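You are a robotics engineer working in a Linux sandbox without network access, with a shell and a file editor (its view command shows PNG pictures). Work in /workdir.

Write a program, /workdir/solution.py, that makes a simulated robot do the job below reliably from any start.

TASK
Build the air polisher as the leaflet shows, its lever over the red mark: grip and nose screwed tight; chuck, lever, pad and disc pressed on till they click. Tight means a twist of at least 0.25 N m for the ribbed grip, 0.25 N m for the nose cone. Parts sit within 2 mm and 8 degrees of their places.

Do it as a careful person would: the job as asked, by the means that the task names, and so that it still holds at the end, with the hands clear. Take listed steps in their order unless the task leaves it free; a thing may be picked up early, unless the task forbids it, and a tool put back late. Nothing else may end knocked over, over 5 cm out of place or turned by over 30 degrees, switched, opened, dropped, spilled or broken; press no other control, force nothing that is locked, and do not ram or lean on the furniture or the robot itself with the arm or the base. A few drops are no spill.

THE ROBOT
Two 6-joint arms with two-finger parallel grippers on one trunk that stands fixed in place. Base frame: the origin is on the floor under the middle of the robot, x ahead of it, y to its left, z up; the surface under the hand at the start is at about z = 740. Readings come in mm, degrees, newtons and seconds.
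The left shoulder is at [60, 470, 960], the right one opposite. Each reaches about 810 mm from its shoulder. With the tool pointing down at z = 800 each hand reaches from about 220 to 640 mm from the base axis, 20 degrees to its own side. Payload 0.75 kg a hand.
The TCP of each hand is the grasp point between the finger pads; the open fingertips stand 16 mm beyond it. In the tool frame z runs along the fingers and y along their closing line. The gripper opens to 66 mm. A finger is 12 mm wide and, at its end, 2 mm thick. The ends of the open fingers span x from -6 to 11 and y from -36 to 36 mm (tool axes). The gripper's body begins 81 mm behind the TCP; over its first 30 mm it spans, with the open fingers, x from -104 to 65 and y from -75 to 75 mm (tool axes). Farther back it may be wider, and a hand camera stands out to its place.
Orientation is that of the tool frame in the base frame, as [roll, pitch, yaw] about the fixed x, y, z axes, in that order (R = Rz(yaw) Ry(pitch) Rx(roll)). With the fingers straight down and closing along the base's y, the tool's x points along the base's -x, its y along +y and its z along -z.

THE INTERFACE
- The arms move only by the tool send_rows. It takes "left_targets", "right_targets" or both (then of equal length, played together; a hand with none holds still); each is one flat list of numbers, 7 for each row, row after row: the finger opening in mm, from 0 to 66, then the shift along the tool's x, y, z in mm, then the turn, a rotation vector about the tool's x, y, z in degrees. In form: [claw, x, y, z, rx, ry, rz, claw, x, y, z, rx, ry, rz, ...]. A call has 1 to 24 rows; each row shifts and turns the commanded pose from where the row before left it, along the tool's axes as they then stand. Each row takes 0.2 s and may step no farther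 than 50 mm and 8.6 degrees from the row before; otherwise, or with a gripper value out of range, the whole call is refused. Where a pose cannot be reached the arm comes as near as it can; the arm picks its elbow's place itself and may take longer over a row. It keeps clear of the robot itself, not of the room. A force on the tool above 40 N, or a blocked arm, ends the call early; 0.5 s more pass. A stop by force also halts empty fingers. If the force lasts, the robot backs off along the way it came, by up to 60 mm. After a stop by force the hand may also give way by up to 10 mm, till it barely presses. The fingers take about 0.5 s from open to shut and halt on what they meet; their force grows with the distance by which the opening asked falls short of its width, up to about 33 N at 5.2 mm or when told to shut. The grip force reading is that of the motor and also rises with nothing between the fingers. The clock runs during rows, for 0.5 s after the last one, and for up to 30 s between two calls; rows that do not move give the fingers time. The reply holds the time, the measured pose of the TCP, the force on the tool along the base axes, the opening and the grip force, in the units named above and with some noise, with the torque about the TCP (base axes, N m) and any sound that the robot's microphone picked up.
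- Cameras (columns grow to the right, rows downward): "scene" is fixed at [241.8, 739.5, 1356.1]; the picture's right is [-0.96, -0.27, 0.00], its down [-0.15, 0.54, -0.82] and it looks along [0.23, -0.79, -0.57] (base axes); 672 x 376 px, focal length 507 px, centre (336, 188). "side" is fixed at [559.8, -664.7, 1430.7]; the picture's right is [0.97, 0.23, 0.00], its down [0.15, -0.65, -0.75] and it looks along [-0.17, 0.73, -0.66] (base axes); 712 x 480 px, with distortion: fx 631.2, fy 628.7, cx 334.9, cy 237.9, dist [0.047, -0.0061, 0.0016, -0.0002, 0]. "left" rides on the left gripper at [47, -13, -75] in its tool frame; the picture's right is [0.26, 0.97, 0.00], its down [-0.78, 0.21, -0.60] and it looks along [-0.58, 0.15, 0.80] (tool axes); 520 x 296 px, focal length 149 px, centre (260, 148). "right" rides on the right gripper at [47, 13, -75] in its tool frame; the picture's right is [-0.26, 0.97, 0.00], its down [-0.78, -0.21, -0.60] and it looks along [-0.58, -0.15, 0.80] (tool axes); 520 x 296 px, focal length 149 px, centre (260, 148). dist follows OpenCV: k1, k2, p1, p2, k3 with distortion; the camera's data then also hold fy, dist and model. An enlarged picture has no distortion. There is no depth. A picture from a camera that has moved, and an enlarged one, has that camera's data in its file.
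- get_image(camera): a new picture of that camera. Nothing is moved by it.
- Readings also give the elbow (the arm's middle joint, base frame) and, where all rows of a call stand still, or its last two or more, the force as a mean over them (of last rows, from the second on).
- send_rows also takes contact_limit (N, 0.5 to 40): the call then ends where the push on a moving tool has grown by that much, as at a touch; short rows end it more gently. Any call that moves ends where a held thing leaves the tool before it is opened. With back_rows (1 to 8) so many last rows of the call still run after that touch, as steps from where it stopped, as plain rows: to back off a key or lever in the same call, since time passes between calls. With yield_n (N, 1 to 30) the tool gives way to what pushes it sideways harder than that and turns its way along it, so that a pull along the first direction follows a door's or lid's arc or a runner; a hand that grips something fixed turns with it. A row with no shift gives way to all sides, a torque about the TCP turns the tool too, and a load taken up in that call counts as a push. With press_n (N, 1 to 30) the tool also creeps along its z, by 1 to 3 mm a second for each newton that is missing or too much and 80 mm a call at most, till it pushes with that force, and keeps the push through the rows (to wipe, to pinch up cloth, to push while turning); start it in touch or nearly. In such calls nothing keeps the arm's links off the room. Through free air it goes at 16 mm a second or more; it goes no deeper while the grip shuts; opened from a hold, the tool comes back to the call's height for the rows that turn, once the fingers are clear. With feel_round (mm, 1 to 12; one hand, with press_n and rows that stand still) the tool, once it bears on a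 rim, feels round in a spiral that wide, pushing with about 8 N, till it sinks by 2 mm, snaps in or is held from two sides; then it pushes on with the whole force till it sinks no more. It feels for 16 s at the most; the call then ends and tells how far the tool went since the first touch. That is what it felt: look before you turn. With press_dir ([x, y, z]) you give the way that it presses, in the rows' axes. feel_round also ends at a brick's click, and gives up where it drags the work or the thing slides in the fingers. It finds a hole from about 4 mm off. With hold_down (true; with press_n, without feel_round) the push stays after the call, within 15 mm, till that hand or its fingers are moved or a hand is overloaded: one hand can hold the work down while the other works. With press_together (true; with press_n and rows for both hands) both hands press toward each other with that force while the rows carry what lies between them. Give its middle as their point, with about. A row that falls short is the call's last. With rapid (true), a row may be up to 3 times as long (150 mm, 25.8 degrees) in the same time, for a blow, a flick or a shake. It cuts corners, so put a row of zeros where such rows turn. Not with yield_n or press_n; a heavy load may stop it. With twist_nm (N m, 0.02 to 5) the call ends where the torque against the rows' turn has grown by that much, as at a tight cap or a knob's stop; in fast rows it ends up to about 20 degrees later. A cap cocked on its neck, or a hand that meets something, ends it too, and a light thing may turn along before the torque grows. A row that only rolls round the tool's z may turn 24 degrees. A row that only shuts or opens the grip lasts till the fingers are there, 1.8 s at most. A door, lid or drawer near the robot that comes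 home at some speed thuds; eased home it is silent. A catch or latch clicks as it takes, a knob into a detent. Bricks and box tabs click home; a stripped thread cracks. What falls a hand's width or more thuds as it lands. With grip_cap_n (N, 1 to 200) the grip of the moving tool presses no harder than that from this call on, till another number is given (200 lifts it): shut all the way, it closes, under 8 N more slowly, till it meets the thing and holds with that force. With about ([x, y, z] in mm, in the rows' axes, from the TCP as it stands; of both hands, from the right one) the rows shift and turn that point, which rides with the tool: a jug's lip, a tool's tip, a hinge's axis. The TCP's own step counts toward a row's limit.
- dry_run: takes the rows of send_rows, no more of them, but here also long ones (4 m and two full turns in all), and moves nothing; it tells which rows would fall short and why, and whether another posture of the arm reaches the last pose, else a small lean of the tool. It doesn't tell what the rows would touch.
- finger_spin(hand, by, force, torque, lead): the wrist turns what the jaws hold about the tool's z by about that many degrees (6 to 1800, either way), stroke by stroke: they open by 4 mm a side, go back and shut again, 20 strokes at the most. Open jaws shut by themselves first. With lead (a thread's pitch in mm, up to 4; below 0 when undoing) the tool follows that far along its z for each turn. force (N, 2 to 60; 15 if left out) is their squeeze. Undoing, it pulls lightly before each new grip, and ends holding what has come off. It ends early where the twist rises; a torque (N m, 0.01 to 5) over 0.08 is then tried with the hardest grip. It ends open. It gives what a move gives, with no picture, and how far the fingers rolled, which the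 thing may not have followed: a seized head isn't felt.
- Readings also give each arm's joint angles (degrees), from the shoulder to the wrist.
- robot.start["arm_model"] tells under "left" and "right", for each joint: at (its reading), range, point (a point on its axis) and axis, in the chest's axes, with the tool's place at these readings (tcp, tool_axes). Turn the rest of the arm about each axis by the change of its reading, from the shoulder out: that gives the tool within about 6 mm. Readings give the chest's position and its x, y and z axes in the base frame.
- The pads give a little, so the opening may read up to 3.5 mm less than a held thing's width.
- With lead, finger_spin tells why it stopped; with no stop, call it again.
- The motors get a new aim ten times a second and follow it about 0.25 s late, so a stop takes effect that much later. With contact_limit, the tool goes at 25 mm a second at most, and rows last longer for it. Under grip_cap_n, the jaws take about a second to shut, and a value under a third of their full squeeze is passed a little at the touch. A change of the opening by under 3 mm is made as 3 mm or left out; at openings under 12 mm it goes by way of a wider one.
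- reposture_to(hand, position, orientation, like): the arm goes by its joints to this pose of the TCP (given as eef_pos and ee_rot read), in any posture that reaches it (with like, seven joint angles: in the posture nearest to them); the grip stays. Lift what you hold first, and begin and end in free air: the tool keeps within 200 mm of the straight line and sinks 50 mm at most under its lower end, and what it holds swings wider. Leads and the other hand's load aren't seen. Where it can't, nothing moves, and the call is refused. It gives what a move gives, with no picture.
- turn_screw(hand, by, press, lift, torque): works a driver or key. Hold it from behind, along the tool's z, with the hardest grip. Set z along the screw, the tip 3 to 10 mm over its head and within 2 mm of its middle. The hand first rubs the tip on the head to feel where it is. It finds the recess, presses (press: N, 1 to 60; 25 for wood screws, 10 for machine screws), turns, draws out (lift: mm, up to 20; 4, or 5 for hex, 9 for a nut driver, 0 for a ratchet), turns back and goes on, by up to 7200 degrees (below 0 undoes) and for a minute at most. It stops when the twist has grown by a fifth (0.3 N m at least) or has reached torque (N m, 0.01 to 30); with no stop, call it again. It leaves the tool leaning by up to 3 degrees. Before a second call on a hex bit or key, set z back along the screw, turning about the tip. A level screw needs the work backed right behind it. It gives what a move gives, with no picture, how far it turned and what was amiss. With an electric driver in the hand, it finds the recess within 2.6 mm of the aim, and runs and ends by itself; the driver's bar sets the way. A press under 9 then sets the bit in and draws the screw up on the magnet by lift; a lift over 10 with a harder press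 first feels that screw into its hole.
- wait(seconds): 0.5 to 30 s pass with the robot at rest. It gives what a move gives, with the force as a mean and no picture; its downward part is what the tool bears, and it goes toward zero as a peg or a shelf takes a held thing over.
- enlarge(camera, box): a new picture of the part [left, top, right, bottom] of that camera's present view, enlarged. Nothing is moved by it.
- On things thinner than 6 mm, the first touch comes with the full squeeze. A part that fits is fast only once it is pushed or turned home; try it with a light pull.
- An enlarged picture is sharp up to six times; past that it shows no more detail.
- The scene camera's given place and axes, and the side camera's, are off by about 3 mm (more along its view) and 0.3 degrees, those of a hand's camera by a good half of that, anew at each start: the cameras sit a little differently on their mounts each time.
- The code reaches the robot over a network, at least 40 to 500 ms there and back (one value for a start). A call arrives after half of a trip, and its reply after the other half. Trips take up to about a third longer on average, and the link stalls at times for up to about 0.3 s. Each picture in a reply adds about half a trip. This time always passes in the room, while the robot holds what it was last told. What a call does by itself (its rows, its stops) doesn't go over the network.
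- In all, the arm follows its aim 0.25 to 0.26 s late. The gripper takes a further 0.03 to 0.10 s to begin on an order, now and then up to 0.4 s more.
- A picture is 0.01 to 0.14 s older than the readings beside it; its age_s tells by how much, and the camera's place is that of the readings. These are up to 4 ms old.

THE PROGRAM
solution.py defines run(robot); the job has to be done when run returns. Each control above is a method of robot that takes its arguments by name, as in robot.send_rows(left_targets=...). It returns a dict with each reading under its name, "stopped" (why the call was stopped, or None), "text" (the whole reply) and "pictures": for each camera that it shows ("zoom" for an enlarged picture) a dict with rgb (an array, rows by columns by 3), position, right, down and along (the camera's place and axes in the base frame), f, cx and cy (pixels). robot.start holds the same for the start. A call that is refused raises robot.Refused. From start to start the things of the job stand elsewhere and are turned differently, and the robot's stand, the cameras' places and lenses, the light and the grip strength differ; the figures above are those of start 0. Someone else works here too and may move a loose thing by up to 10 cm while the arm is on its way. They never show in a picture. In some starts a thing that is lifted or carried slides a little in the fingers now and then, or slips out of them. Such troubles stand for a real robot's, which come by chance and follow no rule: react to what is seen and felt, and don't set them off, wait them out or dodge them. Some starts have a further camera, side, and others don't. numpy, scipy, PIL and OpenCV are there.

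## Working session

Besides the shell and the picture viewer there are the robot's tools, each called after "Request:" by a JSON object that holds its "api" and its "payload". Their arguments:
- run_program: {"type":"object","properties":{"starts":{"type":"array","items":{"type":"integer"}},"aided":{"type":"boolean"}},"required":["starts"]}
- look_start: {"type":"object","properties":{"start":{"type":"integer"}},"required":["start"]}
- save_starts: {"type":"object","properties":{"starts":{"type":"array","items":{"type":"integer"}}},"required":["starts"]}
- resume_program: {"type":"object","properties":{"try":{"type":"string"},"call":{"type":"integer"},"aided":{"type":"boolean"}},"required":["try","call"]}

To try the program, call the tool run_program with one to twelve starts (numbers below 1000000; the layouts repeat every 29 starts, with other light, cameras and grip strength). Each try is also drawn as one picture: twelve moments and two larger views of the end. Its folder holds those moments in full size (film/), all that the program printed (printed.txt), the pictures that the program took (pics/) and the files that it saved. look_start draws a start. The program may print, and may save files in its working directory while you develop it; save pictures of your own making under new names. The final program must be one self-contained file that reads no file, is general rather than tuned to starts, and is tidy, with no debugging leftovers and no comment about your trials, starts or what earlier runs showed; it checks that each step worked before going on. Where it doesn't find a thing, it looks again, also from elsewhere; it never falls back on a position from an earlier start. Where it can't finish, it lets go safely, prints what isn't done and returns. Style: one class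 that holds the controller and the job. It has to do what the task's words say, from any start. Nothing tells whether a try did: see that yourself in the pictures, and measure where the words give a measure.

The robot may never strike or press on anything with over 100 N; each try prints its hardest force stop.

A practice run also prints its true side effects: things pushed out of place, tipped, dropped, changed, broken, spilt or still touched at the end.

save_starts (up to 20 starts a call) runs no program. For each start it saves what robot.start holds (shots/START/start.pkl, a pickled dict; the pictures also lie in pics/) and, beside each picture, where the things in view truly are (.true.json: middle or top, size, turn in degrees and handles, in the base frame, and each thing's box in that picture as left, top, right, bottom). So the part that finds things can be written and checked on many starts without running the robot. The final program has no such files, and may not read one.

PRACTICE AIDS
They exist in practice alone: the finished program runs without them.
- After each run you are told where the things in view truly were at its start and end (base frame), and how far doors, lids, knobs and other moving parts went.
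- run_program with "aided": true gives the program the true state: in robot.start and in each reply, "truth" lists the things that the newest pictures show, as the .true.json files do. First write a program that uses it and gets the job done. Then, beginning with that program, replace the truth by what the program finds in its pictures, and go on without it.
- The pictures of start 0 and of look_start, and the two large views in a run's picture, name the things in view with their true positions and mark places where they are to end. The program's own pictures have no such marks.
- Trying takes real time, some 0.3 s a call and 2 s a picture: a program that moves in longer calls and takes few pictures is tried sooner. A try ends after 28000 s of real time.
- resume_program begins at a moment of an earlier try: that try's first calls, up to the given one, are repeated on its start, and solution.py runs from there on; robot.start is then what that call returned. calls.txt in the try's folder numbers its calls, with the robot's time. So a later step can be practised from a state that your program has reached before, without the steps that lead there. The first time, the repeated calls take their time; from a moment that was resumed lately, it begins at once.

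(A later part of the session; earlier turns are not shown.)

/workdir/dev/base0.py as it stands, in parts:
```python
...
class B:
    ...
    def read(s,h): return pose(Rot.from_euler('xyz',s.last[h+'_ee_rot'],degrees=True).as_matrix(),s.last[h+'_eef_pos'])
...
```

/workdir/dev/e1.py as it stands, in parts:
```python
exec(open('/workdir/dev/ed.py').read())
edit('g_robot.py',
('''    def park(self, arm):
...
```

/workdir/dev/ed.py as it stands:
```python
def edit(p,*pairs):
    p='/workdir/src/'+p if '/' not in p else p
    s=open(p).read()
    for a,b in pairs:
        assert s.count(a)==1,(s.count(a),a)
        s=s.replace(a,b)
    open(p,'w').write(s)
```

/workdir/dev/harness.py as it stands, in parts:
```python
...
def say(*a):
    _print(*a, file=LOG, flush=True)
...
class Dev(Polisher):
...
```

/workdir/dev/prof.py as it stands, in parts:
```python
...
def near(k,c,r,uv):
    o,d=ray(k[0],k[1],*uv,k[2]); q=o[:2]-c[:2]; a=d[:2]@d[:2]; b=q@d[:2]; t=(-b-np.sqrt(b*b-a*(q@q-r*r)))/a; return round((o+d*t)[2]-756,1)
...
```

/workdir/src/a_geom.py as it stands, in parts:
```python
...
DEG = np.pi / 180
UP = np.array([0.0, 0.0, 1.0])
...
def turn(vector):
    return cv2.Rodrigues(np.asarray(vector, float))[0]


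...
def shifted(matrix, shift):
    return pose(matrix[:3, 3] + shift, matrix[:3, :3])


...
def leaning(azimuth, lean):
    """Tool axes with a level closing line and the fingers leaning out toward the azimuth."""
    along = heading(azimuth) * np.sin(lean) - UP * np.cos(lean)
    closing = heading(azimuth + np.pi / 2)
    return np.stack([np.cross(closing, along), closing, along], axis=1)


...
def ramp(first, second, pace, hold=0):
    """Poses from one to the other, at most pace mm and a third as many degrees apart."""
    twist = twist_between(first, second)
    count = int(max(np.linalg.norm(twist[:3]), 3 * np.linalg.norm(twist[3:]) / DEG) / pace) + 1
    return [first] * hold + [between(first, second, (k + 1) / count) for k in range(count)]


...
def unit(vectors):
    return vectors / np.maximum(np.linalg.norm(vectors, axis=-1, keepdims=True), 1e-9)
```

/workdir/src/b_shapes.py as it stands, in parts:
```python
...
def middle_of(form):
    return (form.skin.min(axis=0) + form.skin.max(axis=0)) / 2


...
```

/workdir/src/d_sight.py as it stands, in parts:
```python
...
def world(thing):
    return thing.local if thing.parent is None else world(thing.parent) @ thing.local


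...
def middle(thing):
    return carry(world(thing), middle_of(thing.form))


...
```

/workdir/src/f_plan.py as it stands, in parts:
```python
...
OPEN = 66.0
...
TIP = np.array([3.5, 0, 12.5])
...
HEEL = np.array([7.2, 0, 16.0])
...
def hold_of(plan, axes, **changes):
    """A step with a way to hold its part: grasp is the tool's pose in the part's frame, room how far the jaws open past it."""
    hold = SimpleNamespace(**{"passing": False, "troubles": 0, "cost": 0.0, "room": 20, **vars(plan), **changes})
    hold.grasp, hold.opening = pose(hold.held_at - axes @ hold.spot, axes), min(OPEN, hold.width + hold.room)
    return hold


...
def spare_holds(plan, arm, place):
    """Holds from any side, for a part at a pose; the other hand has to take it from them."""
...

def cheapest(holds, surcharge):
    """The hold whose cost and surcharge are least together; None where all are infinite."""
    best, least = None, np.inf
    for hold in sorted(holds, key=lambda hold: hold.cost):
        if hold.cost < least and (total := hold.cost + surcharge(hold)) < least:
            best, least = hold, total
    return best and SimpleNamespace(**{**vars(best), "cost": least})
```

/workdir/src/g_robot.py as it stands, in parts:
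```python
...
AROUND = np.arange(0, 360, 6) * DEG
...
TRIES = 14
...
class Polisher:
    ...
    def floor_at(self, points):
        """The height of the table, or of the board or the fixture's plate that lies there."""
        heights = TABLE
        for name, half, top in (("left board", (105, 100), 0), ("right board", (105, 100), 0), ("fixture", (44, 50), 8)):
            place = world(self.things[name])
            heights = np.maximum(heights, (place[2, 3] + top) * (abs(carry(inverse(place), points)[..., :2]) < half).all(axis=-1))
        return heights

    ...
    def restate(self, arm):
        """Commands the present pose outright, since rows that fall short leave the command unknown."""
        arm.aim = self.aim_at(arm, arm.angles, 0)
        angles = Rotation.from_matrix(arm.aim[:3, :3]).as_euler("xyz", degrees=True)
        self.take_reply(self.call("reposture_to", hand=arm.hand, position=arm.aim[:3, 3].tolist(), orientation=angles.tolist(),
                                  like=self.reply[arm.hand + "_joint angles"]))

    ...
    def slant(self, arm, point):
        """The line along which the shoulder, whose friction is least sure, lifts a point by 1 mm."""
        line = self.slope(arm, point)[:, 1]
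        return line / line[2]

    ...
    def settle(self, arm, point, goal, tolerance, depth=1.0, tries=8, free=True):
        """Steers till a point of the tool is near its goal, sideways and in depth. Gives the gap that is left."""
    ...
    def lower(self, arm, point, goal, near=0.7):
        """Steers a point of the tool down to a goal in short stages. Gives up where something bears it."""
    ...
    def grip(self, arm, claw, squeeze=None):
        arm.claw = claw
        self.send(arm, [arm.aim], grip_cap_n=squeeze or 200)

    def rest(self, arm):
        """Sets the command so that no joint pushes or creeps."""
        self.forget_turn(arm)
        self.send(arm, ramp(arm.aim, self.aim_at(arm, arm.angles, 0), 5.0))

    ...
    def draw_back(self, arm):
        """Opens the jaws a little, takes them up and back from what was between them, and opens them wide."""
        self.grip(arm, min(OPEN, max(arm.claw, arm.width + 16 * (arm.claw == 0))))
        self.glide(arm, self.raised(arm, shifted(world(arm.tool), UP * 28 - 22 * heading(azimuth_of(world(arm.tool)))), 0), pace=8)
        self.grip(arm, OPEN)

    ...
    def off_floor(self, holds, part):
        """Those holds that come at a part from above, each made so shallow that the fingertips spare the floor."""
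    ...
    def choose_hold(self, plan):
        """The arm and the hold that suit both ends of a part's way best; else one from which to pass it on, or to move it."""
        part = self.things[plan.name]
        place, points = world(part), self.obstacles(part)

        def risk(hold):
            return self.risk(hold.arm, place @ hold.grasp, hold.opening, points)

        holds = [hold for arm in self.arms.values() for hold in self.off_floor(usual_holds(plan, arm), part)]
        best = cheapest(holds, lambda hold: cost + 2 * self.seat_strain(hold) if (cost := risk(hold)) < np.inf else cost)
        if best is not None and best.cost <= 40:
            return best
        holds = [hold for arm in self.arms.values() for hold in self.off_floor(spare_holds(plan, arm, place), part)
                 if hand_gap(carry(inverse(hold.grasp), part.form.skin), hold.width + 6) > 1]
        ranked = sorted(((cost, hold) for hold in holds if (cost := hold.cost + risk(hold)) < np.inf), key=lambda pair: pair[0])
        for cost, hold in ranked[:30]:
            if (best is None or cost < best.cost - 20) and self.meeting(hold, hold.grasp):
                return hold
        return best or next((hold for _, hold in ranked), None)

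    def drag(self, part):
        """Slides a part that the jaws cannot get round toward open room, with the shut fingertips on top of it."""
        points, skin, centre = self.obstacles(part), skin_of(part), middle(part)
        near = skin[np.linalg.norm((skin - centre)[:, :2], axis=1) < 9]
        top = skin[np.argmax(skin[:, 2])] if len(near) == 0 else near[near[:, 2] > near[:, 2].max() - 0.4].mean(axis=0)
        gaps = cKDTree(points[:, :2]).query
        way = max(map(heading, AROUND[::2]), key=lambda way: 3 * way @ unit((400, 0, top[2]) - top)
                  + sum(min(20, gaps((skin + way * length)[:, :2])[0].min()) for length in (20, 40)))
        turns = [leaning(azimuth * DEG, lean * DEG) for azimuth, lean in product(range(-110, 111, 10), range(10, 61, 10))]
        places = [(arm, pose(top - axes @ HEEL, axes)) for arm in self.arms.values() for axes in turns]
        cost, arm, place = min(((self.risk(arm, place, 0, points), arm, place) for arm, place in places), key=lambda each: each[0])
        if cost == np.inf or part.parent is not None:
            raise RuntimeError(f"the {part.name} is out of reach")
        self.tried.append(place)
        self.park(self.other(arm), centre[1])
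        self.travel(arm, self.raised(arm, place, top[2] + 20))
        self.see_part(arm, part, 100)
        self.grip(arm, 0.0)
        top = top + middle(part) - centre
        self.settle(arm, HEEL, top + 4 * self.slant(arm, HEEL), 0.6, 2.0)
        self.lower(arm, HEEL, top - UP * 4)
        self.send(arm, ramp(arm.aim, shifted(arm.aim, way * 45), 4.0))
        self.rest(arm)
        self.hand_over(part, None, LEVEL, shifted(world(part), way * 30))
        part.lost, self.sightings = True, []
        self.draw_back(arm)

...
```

```bash
cd /workdir; for s in 4 8 17; do echo "## $s"; grep -E "^==|DRAG|FOUND|^!!|hold|RESULT|PASSED" runs/038_start$s/log.txt | sed 's/  */ /g; s/cost.*world-lean/wl/; s/spot.*room/room/' | cut -c1-110 ; done
```

```text
## 4
== survey at call 0, time 0, real 0
== drop vane 2 at call 12
 hold left wl 35 at [-3.4 0. 36. ] room 20 0s
 FOUND [499. 104.5 761.7] tilt 87 33s
 DRAG [499. 105. 762.]
 DRAGGED to [502. 75. 762.]
 FOUND [518.9 68.3 741.3] tilt 90 34s
 no hold
 DRAG [519. 68. 741.]
 DRAGGED to [499. 46. 741.]
 FOUND [515.2 67.3 742.2] tilt 90 33s
 no hold
 DRAG [515. 67. 742.]
 DRAGGED to [488. 55. 742.]
 FOUND [507.2 65.4 739.6] tilt 90 31s
 no hold
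 DRAG [507. 65. 740.]
 DRAGGED to [492. 40. 740.]
!! vane 2: the vane 2 is not where it was seen; trying again
 FOUND [503.7 66.8 741.5] tilt 89 35s
 no hold
 DRAG [504. 67. 741.]
 DRAGGED to [501. 97. 742.]
 FOUND [468.4 137.4 769.7] tilt 0 32s
 hold left wl 35 at [-3.4 0. 36. ] room 20 0s
!! vane 2: the vane 2 is not well in the jaws; trying again
 FOUND [482.6 102.6 741.1] tilt 90 67s
 no hold
 DRAG [483. 103. 741.]
 DRAGGED to [462. 80. 741.]
 FOUND [457.6 79.5 741.1] tilt 90 37s
 hold left PASS wl 2 at [ 0. 0. 10.] room 9 0s
 PASSED
RESULT vane 2:okP3
 FOUND [379.3 0.9 759.7] tilt 1 35s
== drop lever at call 410
 hold right wl 30 at [-3. 0. 35.] room 20 0s
 FOUND [ 580.3 -120.4 788.4] tilt 25 45s
 DRAG [ 580. -120. 788.]
 DRAGGED to [ 556. -103. 788.]
 FOUND [ 590.9 -137.5 763.6] tilt 93 329s
 hold right PASS wl 17 at [0. 0. 8.] room 9 1s
!! lever: the lever cannot be passed on; trying again
 FOUND [307.2 -17.8 743.6] tilt 83 49s
 hold right PASS wl 11 at [0. 0. 8.] room 20 2s
 PASSED
RESULT lever:okP2
 FOUND [300.9 -34.3 744.4] tilt 99 45s
== drop spacer at call 737
 hold left wl 30 at [ 0. 0. 11.] room 20 1s
 FOUND [545.6 199.2 763.4] tilt 0 33s
 DRAG [546. 199. 763.]
 DRAGGED to [573. 187. 763.]
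 FOUND [545.2 199.3 763.4] tilt 1 25s
 hold left wl 31 at [-0. 0. 11.] room 20 1s
RESULT spacer:ok1
 FOUND [377.9 82.9 747.7] tilt 1 27s
== drop pin at call 841
 hold left wl 35 at [ 0. 0. 48.] room 20 1s
 FOUND [568.1 59.2 741.3] tilt 91 37s
 DRAG [568. 59. 741.]
 DRAGGED to [544. 77. 741.]
 FOUND [537.7 102.5 744.7] tilt 90 34s
 hold left PASS wl 33 at [ 0. 0. 60.] room 9 4s
!! pin: the pin cannot be passed on; trying again
 FOUND [287.3 88. 741. ] tilt 90 33s
 hold left PASS wl 0 at [ 0. 0. 18.] room 20 5s
 PASSED
RESULT pin:okP2
 FOUND [402.7 -56.5 740.2] tilt 90 29s
!! vane 2:okP3 lever:okP2 spacer:ok1 pin:okP2
!! done ['survey'] calls 1046 real 1987
## 8
== survey at call 0, time 0, real 0
== drop pin at call 12
 hold left wl 30 at [ 0. 0. 48.] room 20 1s
 FOUND [564. 163. 747.2] tilt 90 39s
 DRAG [564. 163. 747.]
 DRAGGED to [573. 134. 747.]
 FOUND [568.5 162.2 740. ] tilt 91 30s
 hold left PASS wl 31 at [ 0. 0. 18.] room 20 3s
!! pin: the jaws do not get round the pin; trying again
 FOUND [567.6 162.6 741.6] tilt 90 31s
 hold left PASS wl 30 at [ 0. 0. 18.] room 20 2s
 PASSED
RESULT pin:okP2
 FOUND [299.9 11.6 744.5] tilt 90 29s
== drop vane 2 at call 200
 hold left wl 30 at [-3.4 0. 36. ] room 20 0s
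 FOUND [385.6 81.1 761.8] tilt 106 41s
 DRAG [386. 81. 762.]
 DRAGGED to [413. 69. 762.]
 FOUND [462.8 93.3 765.4] tilt 6 34s
 hold left wl 26 at [-3.4 0. 36. ] room 20 0s
RESULT vane 2:ok1
 FOUND [405.3 0.1 759.6] tilt 1 33s
== drop spacer at call 327
 hold left wl 25 at [ 0. 0. 11.] room 20 1s
 FOUND [369.5 126.2 785.4] tilt 1 113s
 DRAG [370. 126. 785.]
 DRAGGED to [373. 90. 785.]
 FOUND [365.7 103.8 759.9] tilt 1 33s
 hold left wl 21 at [-0. 0. 11.] room 20 2s
!! spacer: the spacer is not well in the jaws; trying again
 FOUND [367.3 104.2 760.4] tilt 6 31s
 hold left wl 29 at [ 0. 0. 11.] room 20 3s
!! spacer: the spacer is not well in the jaws; trying again
 FOUND [444.2 94.6 764. ] tilt 92 25s
 hold left wl 47 at [ 0. 0. 11.] room 20 0s
!! spacer: a place is out of the left arm's reach; trying again
!! spacer: a place is out of the left arm's reach; trying again
RESULT spacer:FAIL4
== drop lever at call 551
 hold right wl 25 at [-3. 0. 35.] room 20 0s
 FOUND [ 544. -118. 759.] tilt 84 51s
 DRAG [ 544. -118. 759.]
 DRAGGED to [ 520. -100. 759.]
 FOUND [ 539.7 -117.6 758.1] tilt 87 39s
 hold right PASS wl 28 at [0. 0. 8.] room 9 1s
 PASSED
RESULT lever:okP1
 FOUND [361.4 7.9 746.9] tilt 89 55s
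!! pin:okP2 vane 2:ok1 spacer:FAIL4 lever:okP1
!! done ['survey'] calls 699 real 1245
## 17
== survey at call 0, time 0, real 0
== drop vane 2 at call 12
 hold left wl 30 at [-3.4 0. 36. ] room 20 0s
 FOUND [428.4 113.2 757.3] tilt 91 38s
 DRAG [428. 113. 757.]
 DRAGGED to [419. 85. 757.]
 FOUND [416.4 66.9 744.5] tilt 90 31s
 hold left wl 45 at [-3.4 0. 36. ] room 9 0s
RESULT vane 2:ok1
 FOUND [321.5 -9.7 741.6] tilt 90 31s
== drop lever at call 148
 hold right wl 25 at [-3. 0. 35.] room 20 0s
 FOUND [ 535.1 -142.9 758.3] tilt 84 48s
 DRAG [ 535. -143. 758.]
 DRAGGED to [ 532. -113. 758.]
 FOUND [ 533.6 -144.3 757.8] tilt 84 39s
 hold right PASS wl 10 at [0. 0. 8.] room 20 2s
 PASSED
RESULT lever:okP1
 FOUND [410.7 -28.3 750.7] tilt 85 39s
== drop pin at call 299
 hold left wl 30 at [ 0. 0. 48.] room 20 1s
 FOUND [505.2 196.4 757.6] tilt 91 33s
 DRAG [505. 196. 758.]
 DRAGGED to [517. 171. 761.]
!! pin: the pin is not to be seen; trying again
!! pin: the pin is not to be seen; trying again
 FOUND [545.9 196.1 741.9] tilt 88 219s
 hold left PASS wl 43 at [ 0. 0. 18.] room 9 5s
!! pin: the pin is not to be seen in the jaws; trying again
!! pin: the pin is not to be seen in the jaws; trying again
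RESULT pin:FAIL4
== drop spacer at call 1037
 hold left wl 25 at [ 0. 0. 11.] room 20 1s
 FOUND [435.2 184.9 763.8] tilt 0 32s
 DRAG [435. 185. 764.]
 DRAGGED to [464. 179. 764.]
 FOUND [450.6 188.4 763.4] tilt 89 32s
 hold left PASS wl 31 at [0. 0. 4.] room 20 3s
 PASSED
RESULT spacer:okP1
 FOUND [293.6 -81.4 747.8] tilt 2 21s
!! vane 2:ok1 lever:okP1 pin:FAIL4 spacer:okP1
!! done ['survey'] calls 1170 real 1946
```

```bash
cd /workdir; for s in 8 17 4; do echo "## $s"; awk '/  DRAG \[/{p=1} p{print} /DRAGGED/{p=0}' runs/038_start$s/log.txt | sed 's/  */ /g' | grep -v "^ grip\|^ settle" | cut -c1-130 | head -44 ; done
```

```text
## 8
 DRAG [564. 163. 747.]
 travel #57 l [565. 162. 789.] off [-1. -2. -1.] q [ 30. 48. 70. 7. 42. -26.]
 refit pin #58L n=97 0.44 
 steer #60 l [-3.3 -1.9 15.4] -> [-1.2 0.5 0.3] F [-7.5, 3.3, 1.3]
 steer #61 l [-1.2 0.5 0.3] -> [ 1. -0.8 1. ] F [-7.5, 3.7, 1.6]
 steer #62 l [ 1. -0.8 1. ] -> [ 0.1 -0.6 0.9] F [-6.6, 3.3, 1.0]
 steer #63 l [ 1.2 -1.3 9. ] -> [ 2.1 -0.9 4.2] F [2.2, -2.6, 1.2]
 steer #64 l [ 2.1 -0.9 4.6] -> [ 1.4 -0.6 1.5] F [-3.3, 2.2, 3.0]
 steer #65 l [ 1.4 -0.6 1.5] -> [ 0.1 -0.2 1.3] F [-5.5, 1.9, 1.8]
 steer #66 l [ 0.1 -0.2 1.3] -> [0.3 0. 1.3] F [1.0, -1.0, 1.1]
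 steer #67 l [0.3 0. 1.3] -> [0.2 0.1 1.2] F [2.0, -2.1, 0.3]
 DRAGGED to [573. 134. 747.]
 DRAG [386. 81. 762.]
 travel #250 l [381. 85. 803.] off [ 1. -1. 3.] q [ 34. 40. 97. 65. 52. -125.]
 refit vane 2 #251L n=80 0.53 
 steer #253 l [ 0. -0.3 19.1] -> [-0.7 0.7 -0.8] F [-4.7, 2.6, 3.3]
 steer #254 l [ 0.5 -0.1 7.7] -> [ 1. -1.2 4.4] F [-4.8, 4.9, 7.7]
 steer #255 l [ 1. -1.2 4.4] -> [ 1.9 -1.8 3.9] F [-7.7, 6.4, 12.6]
 DRAGGED to [413. 69. 762.]
 DRAG [370. 126. 785.]
 travel #422 l [372. 123. 831.] off [0. 0. 1.] q [49. 27. 99. -2. 43. -1.]
 refit spacer #423L n=86 0.43 ('WIDE', [-11, 20]) 
 steer #425 l [10.1 11.6 17.4] -> [-0.1 1.8 -0.9] F [-1.5, 1.6, 2.1]
 steer #426 l [-0.1 1.8 -0.9] -> [ 1. -0.5 1. ] F [-4.1, 4.7, 1.1]
 steer #427 l [ 1. -0.5 1. ] -> [ 0.4 -1.1 1.8] F [-3.4, 4.9, -0.5]
 steer #428 l [ 1.3 -2. 9. ] -> [ 0. -0.6 0.7] F [-3.3, 4.8, 1.3]
 steer #429 l [ 0. -0.6 1.9] -> [-0.1 -0.2 0.4] F [-1.6, 4.6, 1.2]
 DRAGGED to [373. 90. 785.]
 DRAG [ 544. -118. 759.]
 travel #603 r [ 546. -111. 803.] off [-1. 0. -1.] q [38. 49. 65. -2. 45. -2.]
 refit lever #604R n=178 0.57 
 steer #606 r [-1.5 0.6 16. ] -> [ 0. -0.4 0.6] F [-6.8, -4.7, 1.9]
 steer #607 r [1. 0.3 9. ] -> [2.1 1.3 4.9] F [-5.2, -3.9, 6.0]
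 steer #608 r [2.1 1.3 4.1] -> [2.3 1.6 3.7] F [4.1, 4.5, 8.4]
 DRAGGED to [ 520. -100. 759.]
## 17
 DRAG [428. 113. 757.]
 travel #61 l [433. 110. 797.] off [ 0. -1. -1.] q [45. 40. 83. -4. 48. 17.]
 refit vane 2 #62L n=69 0.43 
 steer #64 l [ 1.6 1.3 14.7] -> [-0.3 0.3 -0. ] F [0.7, -0.3, 2.5]
 steer #65 l [ 0.7 -0.7 8.5] -> [ 1.9 -2.1 5.4] F [-0.5, 0.1, 8.1]
 steer #66 l [ 1.9 -2.1 3.6] -> [ 2.2 -2.3 3.6] F [2.7, -1.5, 15.9]
 DRAGGED to [419. 85. 757.]
 DRAG [ 535. -143. 758.]
 travel #198 r [ 544. -140. 802.] off [-1. 1. 0.] q [35. 46. 71. -3. 46. 5.]
 refit lever #199R n=176 0.65 
 steer #201 r [-2.6 0.6 15.8] -> [-1.6 -0.3 -0. ] F [-1.3, -0.8, 2.2]
 steer #202 r [-1.6 -0.3 -0. ] -> [-1. -0.1 -0.4] F [-7.6, -5.1, 1.5]
 steer #203 r [-1. -0.1 -0.4] -> [-0.6 0.4 -0.5] F [0.1, -0.7, 1.9]
 steer #204 r [0.4 1.1 8. ] -> [0.1 1.8 5.1] F [-5.0, -3.0, 4.8]
 steer #205 r [0.1 1.8 3.9] -> [2.1 4. 3. ] F [6.1, 5.8, 5.8]
 DRAGGED to [ 532. -113. 758.]
 DRAG [505. 196. 758.]
 travel #347 l [504. 195. 799.] off [ 1. -8. 16.] q [ 43. 49. 65. -31. 74. 113.]
 refit pin #348L n=83 0.37 
 steer #350 l [ 0.3 -0.8 12.8] -> [-0.9 1.2 -8.4] F [1.8, -1.9, 2.3]
 steer #351 l [ -2.3 2.5 -13.4] -> [ 1.1 -1.7 -0.4] F [-5.5, 6.2, -0.5]
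 steer #352 l [ 2.5 -3. 4.6] -> [ 1. -0.1 0. ] F [6.0, -5.5, -1.5]
 steer #353 l [ 1. -0.1 0. ] -> [0.7 0.2 0.1] F [0.2, -0.7, -1.1]
 steer #354 l [ 1.7 -0.7 8.6] -> [ 0.7 -0.7 0.8] F [1.8, -2.0, 1.3]
 DRAGGED to [517. 171. 761.]
 DRAG [435. 185. 764.]
 travel #1082 l [439. 182. 810.] off [ 1. -2. 1.] q [37. 31. 95. 1. 43. -4.]
 refit spacer #1083L n=65 0.54 
 steer #1085 l [-0.8 -1.3 17.1] -> [-0.3 -0.1 -0.6] F [-0.2, 0.5, 2.5]
 steer #1086 l [ 0.8 -1. 7.9] -> [ 3.4 -2.5 4.5] F [2.0, -2.7, 7.8]
 steer #1087 l [ 3.4 -2.5 4.5] -> [ 5.1 -4.3 3.8] F [7.2, -5.9, 12.0]
 DRAGGED to [464. 179. 764.]
## 4
 DRAG [499. 105. 762.]
 travel #58 l [503. 109. 805.] off [ 1. -1. 1.] q [42. 49. 62. -8. 63. 33.]
 refit vane 2 #59L n=92 0.54 
 steer #61 l [-0.1 -0.1 15.9] -> [ 0.1 -0. 0.5] F [0.4, -0.8, 1.9]
 steer #62 l [ 1. -0.8 9. ] -> [ 1.9 -1.1 3.8] F [1.3, 0.9, 5.6]
 steer #63 l [ 1.9 -1.1 3.9] -> [ 2.1 -1. 3.8] F [1.9, -1.7, 14.9]
 DRAGGED to [502. 75. 762.]
 DRAG [519. 68. 741.]
 travel #92 l [519. 67. 782.] off [-0. 1. -1.] q [ 38. 55. 59. 11. 54. -39.]
 refit vane 2 #93L n=68 0.68 
 steer #95 l [-2. 2.3 12.6] -> [-0.8 0.5 0.2] F [-5.9, 5.1, 2.0]
 steer #96 l [-0.8 0.5 0.2] -> [ 0.4 -0. 0. ] F [1.9, -1.7, 0.2]
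 steer #97 l [ 1.4 -0.9 8.5] -> [ 1.7 -0.9 5.3] F [-0.5, 1.3, 2.6]
 steer #98 l [ 1.7 -0.9 3.7] -> [ 2.2 -1.1 3.3] F [4.1, -1.2, 10.0]
 DRAGGED to [499. 46. 741.]
 DRAG [515. 67. 742.]
 travel #127 l [516. 67. 783.] off [0. 1. 0.] q [ 46. 54. 59. -17. 55. 42.]
 refit vane 2 #128L n=100 0.58 
 steer #130 l [-0.9 1.3 15.3] -> [-0.9 0.6 -1.1] F [-1.1, 2.7, 2.1]
 steer #131 l [ 0.1 -0.3 7.4] -> [ 0.8 -0.2 4. ] F [-5.2, 5.4, 6.2]
 steer #132 l [ 0.8 -0.2 4. ] -> [ 1.6 -0.8 4. ] F [-7.9, 8.0, 9.9]
 DRAGGED to [488. 55. 742.]
 DRAG [507. 65. 740.]
 travel #162 l [505. 63. 782.] off [ 0. -1. 1.] q [ 54. 54. 66. -50. 54. 92.]
 refit vane 2 #163L n=83 0.56 
 steer #165 l [ 0.6 -1.5 18. ] -> [ 0.4 -0.6 -0.2] F [-4.9, 5.8, 2.3]
 steer #166 l [ 0.4 -0.6 -0.2] -> [-0.2 -0.7 0.3] F [-3.0, 6.4, 0.7]
 steer #167 l [ 0.6 -1.7 8.8] -> [ 1.6 -1.9 4.1] F [-1.5, 1.9, 2.6]
 steer #168 l [ 1.6 -1.9 4.1] -> [ 1.8 -2. 2.1] F [3.2, -3.3, 4.8]
 steer #169 l [ 1.8 -2. 2.1] -> [ 1.8 -1.9 2. ] F [6.1, -7.0, 4.4]
 steer #170 l [ 1.8 -1.9 2. ] -> [ 1.2 -1.8 1.9] F [-2.1, 2.8, 2.7]
 DRAGGED to [492. 40. 740.]
 DRAG [504. 67. 741.]
 travel #202 l [508. 63. 782.] off [-0. -1. 0.] q [43. 51. 65. -4. 48. 3.]
 refit vane 2 #203L n=82 0.68 
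 steer #205 l [-1.3 0.6 15.1] -> [-0.3 0.7 -0.1] F [-1.0, 1.2, 2.0]
 steer #206 l [-0.3 0.7 -0.1] -> [-0.7 0.7 -1.8] F [-5.3, 5.7, 1.6]
 steer #207 l [ 0.3 -0.1 6.7] -> [ 0.8 -0.8 2.1] F [-7.4, 6.9, 4.5]
 steer #208 l [ 0.8 -0.8 2.1] -> [ 1.7 -1.4 2.2] F [0.9, -1.4, 1.7]
 steer #209 l [ 1.7 -1.4 2.2] -> [ 1.7 -1.2 2.1] F [6.7, -5.7, 5.9]
 DRAGGED to [501. 97. 742.]
 DRAG [483. 103. 741.]
 travel #298 l [486. 108. 781.] off [ 1. 0. -0.] q [ 44. 50. 65. -12. 62. 57.]
 refit vane 2 #299L n=102 0.34 
```

```bash
cd /workdir; cat > /tmp/e.py <<'E'
exec(open('/workdir/dev/ed.py').read())
edit('f_plan.py',('''def cheapest''','''def lengthwise_holds(plan, arm, form):
    """Holds by both ends of a short part; they only serve to move it."""
    return [hold_of(plan, turn(UP * azimuth * DEG) @ turn((side * np.pi / 2, 0, 0)), arm=arm, passing=True, spot=TIP, cost=35.0,
                    held_at=middle_of(form) * UP, width=length, room=12)
            for azimuth, side in product(range(0, 360, 10), (-1, 1)) if (length := np.ptp(form.skin[:, 2])) < OPEN - 12]


def cheapest'''))
edit('g_robot.py',
('''        holds = [hold for arm in self.arms.values() for hold in self.off_floor(spare_holds(plan, arm, place), part)
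''','''        holds = [hold for arm in self.arms.values()
                 for hold in self.off_floor(spare_holds(plan, arm, place) + lengthwise_holds(plan, arm, part.form), part)
'''),
('''        near = skin[np.linalg.norm((skin - centre)[:, :2], axis=1) < 9]
        top = skin[np.argmax(skin[:, 2])] if len(near) == 0 else near[near[:, 2] > near[:, 2].max() - 0.4].mean(axis=0)
        gaps = cKDTree(points[:, :2]).query
        way = max(map(heading, AROUND[::2]), key=lambda way: 3 * way @ unit((400, 0, top[2]) - top)
                  + sum(min(20, gaps((skin + way * length)[:, :2])[0].min()) for length in (20, 40)))
        turns = [leaning(azimuth * DEG, lean * DEG) for azimuth, lean in product(range(-110, 111, 10), range(10, 61, 10))]
''','''        heights = skin[:, 2] - np.linalg.norm((skin - centre)[:, :2], axis=1) / 5
        top, gaps = skin[heights > heights.max() - 0.8].mean(axis=0), cKDTree(points[:, :2]).query

        def room(moved):
            return min(20, gaps(moved[:, :2])[0].min()) - 40 * np.mean(self.floor_at(moved) > self.floor_at(centre))

        way = max(map(heading, AROUND[::2]),
                  key=lambda way: room(skin + way * 12) + room(skin + way * 35) + 3 * way @ unit((400, 0, top[2]) - top))
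        turns = [leaning(azimuth * DEG, lean * DEG) for azimuth, lean in product(range(-110, 111, 10), range(10, 61, 10))]
'''),
('''        top = top + middle(part) - centre
        self.settle(arm, HEEL, top + 4 * self.slant(arm, HEEL), 0.6, 2.0)
        self.lower(arm, HEEL, top - UP * 4)
        self.send(arm, ramp(arm.aim, shifted(arm.aim, way * 45), 4.0))
        self.rest(arm)
''','''        self.settle(arm, HEEL, top + middle(part) - centre - 1.5 * way + UP, 0.6, 1.0)
        self.send(arm, ramp(arm.aim, shifted(arm.aim, way * 45), 3.0, hold=7), press_n=1.5, press_dir=(-arm.aim[2, :3]).tolist())
        self.send(arm, ramp(arm.aim, shifted(arm.aim, UP * 25), 8.0))
        self.restate(arm)
'''),
('self.sightings = True, []\n        self.draw_back(arm)','self.sightings = True, []\n        self.grip(arm, OPEN)'))
E
python /tmp/e.py; grep -n "def middle_of" -A4 src/b_shapes.py; grep -n "hold=" src/*.py | cut -c1-120
cp dev/x3.py dev/x4.py; cat >> dev/x4.py <<'E'
_ch = Dev.choose_hold; _usual, _spare = usual_holds, spare_holds
def choose_hold(self, plan):
    global usual_holds, spare_holds
    part = self.things[plan.name]
    if part.parent is None and getattr(part, 'dragged', 0) < (2 if plan.name in ('pin', 'lever') else 1):
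        part.dragged = getattr(part, 'dragged', 0) + 1
        if plan.name in ('pin', 'lever'): return None
        usual_holds = spare_holds = lambda *a: []
    try: return _ch(self, plan)
    finally: usual_holds, spare_holds = _usual, _spare
Dev.choose_hold = choose_hold
_send = Dev.send
def send(self, arm, aims, **o):
    a = world(arm.tool)[:3, 3]; r = _send(self, arm, aims, **o)
    if 'press_n' in o: say('    PRESSED', (world(arm.tool)[:3, 3] - a).round(1), r[arm.hand + '_wrist_force'])
    return r
Dev.send = send
DROPS = ['pin', 'lever', 'vane 2']; COUNT = 3; SEED = 2; TRIES = 4
E
./mk.sh survey "" dev/x4.py
```

```text
98:def middle_of(form):
99-    return (form.skin.min(axis=0) + form.skin.max(axis=0)) / 2
100-
101-
102-def size_of(form):
src/a_geom.py:117:def ramp(first, second, pace, hold=0):
src/g_robot.py:45:            held=None, hold=None)
src/g_robot.py:797:        self.send(arm, ramp(arm.aim, shifted(arm.aim, way * 45), 3.0, hold=7), press_n=1.5, press_dir
```

Request:
{"api": "run_program", "payload": {"starts": [4,8,17]}}

```text
start 4: the program ran to its end; ended at 1177 s after 643 calls; force stops 0; side effects: none; picture: runs/039_start4/film.png
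truly, at the start (base frame, mm): tail head middle [446.0, -184.0, 771.0], turned -60.0 degrees; exhaust ring middle [512.0, -308.0, 760.0], turned -60.0 degrees; locating pin middle [617.0, 144.0, 779.0], turned -77.0 degrees; ball bearing middle [454.0, 167.0, 762.0], turned -77.0 degrees; end plate middle [439.0, 240.0, 760.0], turned -77.0 degrees; ball bearing middle [506.0, 179.0, 762.0], turned -77.0 degrees; end plate middle [511.0, 256.0, 760.0], turned -77.0 degrees; motor cylinder middle [586.0, 273.0, 776.0], turned -77.0 degrees; rotor middle [600.0, 200.0, 796.0], turned -77.0 degrees; vane middle [466.0, 110.0, 765.0], turned -77.0 degrees; vane middle [502.0, 118.0, 765.0], turned -77.0 degrees; vane middle [537.0, 126.0, 765.0], turned -77.0 degrees; vane middle [572.0, 134.0, 765.0], turned -77.0 degrees; shaft spacer middle [551.0, 189.0, 764.0], turned -77.0 degrees; ribbed grip middle [642.0, -228.0, 794.0], turned -60.0 degrees; nose cone middle [538.0, -177.0, 771.0], turned -60.0 degrees
truly, at the end (base frame, mm): tail head middle [446.0, -185.0, 771.0], turned -60.0 degrees; exhaust ring middle [512.0, -308.0, 760.0], turned -60.0 degrees; locating pin middle [360.0, -84.0, 742.0], turned -14.0 degrees; ball bearing middle [459.0, 164.0, 762.0], turned -75.0 degrees; end plate middle [442.0, 237.0, 760.0], turned -76.0 degrees; ball bearing middle [511.0, 178.0, 762.0], turned -75.0 degrees; end plate middle [514.0, 255.0, 760.0], turned -76.0 degrees; motor cylinder middle [587.0, 273.0, 776.0], turned -76.0 degrees; rotor middle [604.0, 201.0, 796.0], turned -76.0 degrees; vane middle [473.0, 108.0, 765.0], turned -76.0 degrees; vane middle [292.0, -45.0, 745.0], turned 85.0 degrees; vane middle [543.0, 126.0, 765.0], turned -76.0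 degrees; vane middle [578.0, 135.0, 765.0], turned -76.0 degrees; shaft spacer middle [555.0, 189.0, 764.0], turned -76.0 degrees; ribbed grip middle [642.0, -228.0, 794.0], turned -60.0 degrees; nose cone middle [538.0, -177.0, 771.0], turned -60.0 degrees
lever:okP2 vane 2:okP2 pin:okP1
done ['survey'] calls 643 real 1386

start 8: the program ran to its end; ended at 1014 s after 612 calls; force stops 1, the hardest at 40 N; side effects: none; picture: runs/039_start8/film.png
truly, at the start (base frame, mm): tail head middle [456.0, -173.0, 771.0], turned -71.0 degrees; exhaust ring middle [496.0, -307.0, 760.0], turned -71.0 degrees; locating pin middle [511.0, 142.0, 779.0], turned -64.0 degrees; ball bearing middle [347.0, 127.0, 762.0], turned -64.0 degrees; end plate middle [316.0, 194.0, 760.0], turned -64.0 degrees; ball bearing middle [396.0, 151.0, 762.0], turned -64.0 degrees; end plate middle [383.0, 227.0, 760.0], turned -64.0 degrees; motor cylinder middle [451.0, 260.0, 776.0], turned -64.0 degrees; rotor middle [482.0, 193.0, 796.0], turned -64.0 degrees; vane middle [373.0, 75.0, 765.0], turned -64.0 degrees; vane middle [405.0, 91.0, 765.0], turned -64.0 degrees; vane middle [437.0, 106.0, 765.0], turned -64.0 degrees; vane middle [470.0, 122.0, 765.0], turned -64.0 degrees; shaft spacer middle [437.0, 171.0, 764.0], turned -64.0 degrees; ribbed grip middle [639.0, -254.0, 794.0], turned -71.0 degrees; nose cone middle [548.0, -184.0, 771.0], turned -71.0 degrees
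truly, at the end (base frame, mm): tail head middle [458.0, -176.0, 771.0], turned -74.0 degrees; exhaust ring middle [494.0, -312.0, 760.0], turned -73.0 degrees; locating pin middle [323.0, 14.0, 742.0], turned 162.0 degrees; ball bearing middle [346.0, 129.0, 762.0], turned -65.0 degrees; end plate middle [316.0, 197.0, 760.0], turned -65.0 degrees; ball bearing middle [395.0, 152.0, 762.0], turned -65.0 degrees; end plate middle [383.0, 228.0, 760.0], turned -65.0 degrees; motor cylinder middle [451.0, 261.0, 776.0], turned -65.0 degrees; rotor middle [481.0, 193.0, 796.0], turned -65.0 degrees; vane middle [371.0, 77.0, 765.0], turned -65.0 degrees; vane middle [409.0, -19.0, 745.0], turned -83.0 degrees; vane middle [436.0, 108.0, 765.0], turned -65.0 degrees; vane middle [468.0, 123.0, 765.0], turned -65.0 degrees; shaft spacer middle [436.0, 172.0, 764.0], turned -65.0 degrees; ribbed grip middle [639.0, -263.0, 794.0], turned -73.0 degrees; nose cone middle [549.0, -193.0, 771.0], turned -72.0 degrees
pin:okP2 vane 2:okP2 lever:FAIL4
done ['survey'] calls 612 real 1153

start 17: the program ran to its end; ended at 1108 s after 722 calls; force stops 1, the hardest at 40 N; side effects: none; picture: runs/039_start17/film.png
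truly, at the start (base frame, mm): tail head middle [440.0, -104.0, 771.0], turned -123.0 degrees; exhaust ring middle [359.0, -219.0, 760.0], turned -123.0 degrees; locating pin middle [514.0, 170.0, 779.0], turned -62.0 degrees; ball bearing middle [351.0, 149.0, 762.0], turned -62.0 degrees; end plate middle [318.0, 215.0, 760.0], turned -62.0 degrees; ball bearing middle [399.0, 174.0, 762.0], turned -62.0 degrees; end plate middle [384.0, 250.0, 760.0], turned -62.0 degrees; motor cylinder middle [451.0, 286.0, 776.0], turned -62.0 degrees; rotor middle [484.0, 219.0, 796.0], turned -62.0 degrees; vane middle [378.0, 98.0, 765.0], turned -62.0 degrees; vane middle [410.0, 115.0, 765.0], turned -62.0 degrees; vane middle [442.0, 132.0, 765.0], turned -62.0 degrees; vane middle [474.0, 149.0, 765.0], turned -62.0 degrees; shaft spacer middle [440.0, 196.0, 764.0], turned -62.0 degrees; ribbed grip middle [488.0, -299.0, 794.0], turned -123.0 degrees; nose cone middle [487.0, -184.0, 771.0], turned -123.0 degrees
truly, at the end (base frame, mm): tail head middle [435.0, -118.0, 771.0], turned -128.0 degrees; exhaust ring middle [347.0, -225.0, 760.0], turned -128.0 degrees; locating pin middle [240.0, 91.0, 742.0], turned -174.0 degrees; ball bearing middle [353.0, 144.0, 762.0], turned -61.0 degrees; end plate middle [319.0, 210.0, 760.0], turned -61.0 degrees; ball bearing middle [400.0, 170.0, 762.0], turned -61.0 degrees; end plate middle [384.0, 246.0, 760.0], turned -61.0 degrees; motor cylinder middle [450.0, 283.0, 776.0], turned -61.0 degrees; rotor middle [484.0, 217.0, 796.0], turned -68.0 degrees; vane middle [381.0, 93.0, 765.0], turned -61.0 degrees; vane middle [292.0, -1.0, 760.0], turned -150.0 degrees; vane middle [446.0, 129.0, 765.0], turned -61.0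 degrees; vane middle [477.0, 147.0, 765.0], turned -61.0 degrees; shaft spacer middle [440.0, 193.0, 764.0], turned -61.0 degrees; ribbed grip middle [473.0, -314.0, 794.0], turned -125.0 degrees; nose cone middle [478.0, -199.0, 771.0], turned -127.0 degrees
vane 2:okP1 lever:okP2 pin:FAIL3
done ['survey'] calls 722 real 1684
```

```bash
cd /workdir; for s in 4 8 17; do echo "## $s"; grep -E "^==|DRAG \[|PRESSED|FOUND|^!!|hold|RESULT|PASSED" runs/039_start$s/log.txt | sed 's/  */ /g; s/cost.*world-lean/wl/; s/spot.*room/room/' | cut -c1-150 ; done
```

```text
## 4
== survey at call 0, time 0, real 0
== drop lever at call 12
 hold right wl 30 at [-3. 0. 35.] room 20 0s
 FOUND [ 495.3 -103.8 741.8] tilt 84 48s
 DRAG [ 495. -104. 742.]
 PRESSED [-30.1 1.8 -8.3] [11.4, 3.6, 5.1]
 FOUND [ 495.5 -117.5 738.7] tilt 80 40s
 DRAG [ 496. -118. 739.]
 PRESSED [-35. 24.8 -6.7] [0.9, -0.9, 1.8]
 FOUND [ 495.8 -109.1 743.7] tilt 100 36s
 no hold
 DRAG [ 496. -109. 744.]
 PRESSED [-37.5 -0.6 -6.7] [11.9, 3.2, 3.0]
 FOUND [ 490.2 -109.5 741.6] tilt 84 41s
 no hold
 DRAG [ 490. -109. 742.]
 PRESSED [-34.8 11.6 -8.9] [10.1, 7.8, 2.9]
!! lever: the lever is not where it was seen; trying again
 FOUND [ 477.6 -108.9 742.6] tilt 83 43s
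 hold right PASS wl 9 at [0. 0. 8.] room 9 2s
 PASSED
RESULT lever:okP2
 FOUND [385.5 -24.3 744.4] tilt 101 50s
== drop vane 2 at call 270
 hold left wl 30 at [-3.4 0. 36. ] room 20 0s
 FOUND [496.8 115.2 757.4] tilt 90 49s
 hold left PASS wl 2 at [ 0. 0. 19.5] room 12 1s
!! vane 2: the vane 2 is not well in the jaws; trying again
 FOUND [499. 114.8 757.7] tilt 90 44s
 hold left PASS wl 1 at [ 0. 0. 10.] room 20 1s
 PASSED
RESULT vane 2:okP2
 FOUND [300.2 -46. 745.6] tilt 92 39s
== drop pin at call 424
 hold left wl 35 at [ 0. 0. 48.] room 20 1s
 FOUND [626.3 138.4 790.7] tilt 7 45s
 DRAG [626. 138. 791.]
 PRESSED [-24.2 -35.9 -41.9] [-4.4, 3.2, 2.4]
 FOUND [626.1 138.4 790.7] tilt 7 40s
 DRAG [626. 138. 791.]
 PRESSED [-20. -36.9 -37.5] [1.3, 0.3, 0.9]
 FOUND [637. 140.7 790.7] tilt 7 58s
 hold left wl 29 at [-0. 0. 48.] room 20 1s
!! pin: a place is out of the left arm's reach; trying again
 FOUND [565.5 72.1 741.3] tilt 91 45s
 hold left PASS wl 33 at [ 0. 0. 18.] room 9 4s
 PASSED
RESULT pin:okP1
 FOUND [364.4 -78. 747.1] tilt 88 39s
!! lever:okP2 vane 2:okP2 pin:okP1
!! done ['survey'] calls 643 real 1386
## 8
== survey at call 0, time 0, real 0
== drop pin at call 12
 hold left wl 30 at [ 0. 0. 48.] room 20 1s
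 FOUND [567.5 93.7 740.4] tilt 90 31s
 DRAG [568. 94. 740.]
 PRESSED [ 13.4 -36.8 -4.7] [-8.8, 7.6, 2.9]
 FOUND [577.6 102.4 741.8] tilt 89 27s
 DRAG [578. 102. 742.]
!! pin: the left arm cannot go that way; trying again
 FOUND [580.7 102.3 740. ] tilt 90 26s
 hold left PASS wl 15 at [ 0. 0. 18.] room 20 3s
 PASSED
RESULT pin:okP2
 FOUND [313.7 14.4 745.8] tilt 90 28s
== drop vane 2 at call 199
 hold left wl 30 at [-3.4 0. 36. ] room 20 0s
 FOUND [424.4 77.1 760.8] tilt 90 45s
 hold left PASS wl 10 at [ 0. 0. 19.5] room 12 3s
!! vane 2: the vane 2 cannot be passed on; trying again
 FOUND [402.5 0.3 744.9] tilt 90 39s
 hold right PASS wl 15 at [ 0. 0. 10.] room 20 2s
 PASSED
RESULT vane 2:okP2
 FOUND [404.6 -19.8 743.8] tilt 92 45s
== drop lever at call 357
 hold right wl 25 at [-3. 0. 35.] room 20 0s
 FOUND [ 567.3 -106.8 756.3] tilt 80 53s
 DRAG [ 567. -107. 756.]
 PRESSED [-31. 21.7 -5.2] [7.5, 5.6, 2.4]
 FOUND [532.1 -85.3 750. ] tilt 73 49s
 DRAG [532. -85. 750.]
 PRESSED [ 23.2 31. -16.5] [-12.0, -11.0, 5.5]
 FOUND [540.8 -67.3 746.8] tilt 91 54s
 hold right PASS wl 19 at [-5.2 0. 48. ] room 20 6s
!! lever: the lever cannot be passed on; trying again
 FOUND [345. -60.7 746.7] tilt 90 47s
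 hold right PASS wl 8 at [0. 0. 8.] room 20 3s
!! lever: the lever cannot be passed on; trying again
 FOUND [326.3 -99. 744.5] tilt 101 46s
 hold left PASS wl 19 at [0. 0. 8.] room 20 3s
!! lever: something holds the right hand back; trying again
!! lever: stopped in row 15 (right hand): the force on the tool passed its limit at 40 N (the readings are from after the stop) (hand on the other arm
RESULT lever:FAIL4
!! down: stopped in row 15 (left hand): the arm was blocked (hand on the other arm); the commanded pose is now the measured one; trying again
!! pin:okP2 vane 2:okP2 lever:FAIL4
!! done ['survey'] calls 612 real 1153
## 17
== survey at call 0, time 0, real 0
== drop vane 2 at call 12
 hold left wl 30 at [-3.4 0. 36. ] room 20 0s
 FOUND [428.9 124.5 762.8] tilt 75 36s
 no hold
 DRAG [429. 125. 763.]
 PRESSED [ -4.4 -24.7 -0.9] [-2.0, 11.7, 4.5]
 FOUND [430.1 118.7 757.4] tilt 89 30s
 hold left PASS wl 2 at [ 0. 0. 10.] room 20 1s
 PASSED
RESULT vane 2:okP1
 FOUND [296.3 -1.8 760. ] tilt 1 41s
== drop lever at call 166
 hold right wl 25 at [-3. 0. 35.] room 20 0s
 FOUND [ 533.6 -151.6 757.8] tilt 84 60s
 DRAG [ 534. -152. 758.]
 PRESSED [ 16. 40.2 -16.1] [-7.9, -6.2, 2.1]
 FOUND [ 541.2 -157.4 758. ] tilt 84 65s
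 DRAG [ 541. -157. 758.]
 PRESSED [ 4.2 44.5 -16. ] [-9.3, -5.8, 2.5]
 FOUND [ 543.4 -147.5 756.7] tilt 81 58s
 hold right PASS wl 21 at [0. 0. 8.] room 20 2s
!! lever: the lever is not well in the jaws; trying again
 FOUND [ 546.1 -141.4 751.9] tilt 72 47s
 hold right PASS wl 30 at [0. 0. 8.] room 9 2s
 PASSED
RESULT lever:okP2
 FOUND [377.4 -35.7 744.4] tilt 100 51s
== drop pin at call 389
 hold left wl 30 at [ 0. 0. 48.] room 20 1s
 FOUND [512.9 221.2 762.8] tilt 74 283s
 DRAG [513. 221. 763.]
 PRESSED [ 41.2 -11.2 -19.7] [-8.7, 2.5, 1.8]
 FOUND [516.7 206.2 756.4] tilt 88 42s
 DRAG [517. 206. 756.]
!! pin: stopped in row 8 (left hand): the force on the tool passed its limit at 40 N (the readings are from after the stop); the commanded pose is now
 FOUND [516.9 206.2 756.3] tilt 87 41s
 hold left PASS wl 27 at [ 0. 0. 60.] room 9 2s
!! pin: the pin cannot be passed on; trying again
 FOUND [304.4 39.2 741.2] tilt 90 37s
 hold left PASS wl 0 at [ 0. 0. 18.] room 20 6s
 FOUND [240.7 86.1 744.2] tilt 87 38s
 hold left PASS wl 27 at [ 0. 0. 18.] room 20 4s
!! pin: the left arm cannot go that way; trying again
!! pin: the left arm cannot go that way; trying again
RESULT pin:FAIL3
!! vane 2:okP1 lever:okP2 pin:FAIL3
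!! done ['survey'] calls 722 real 1684
```

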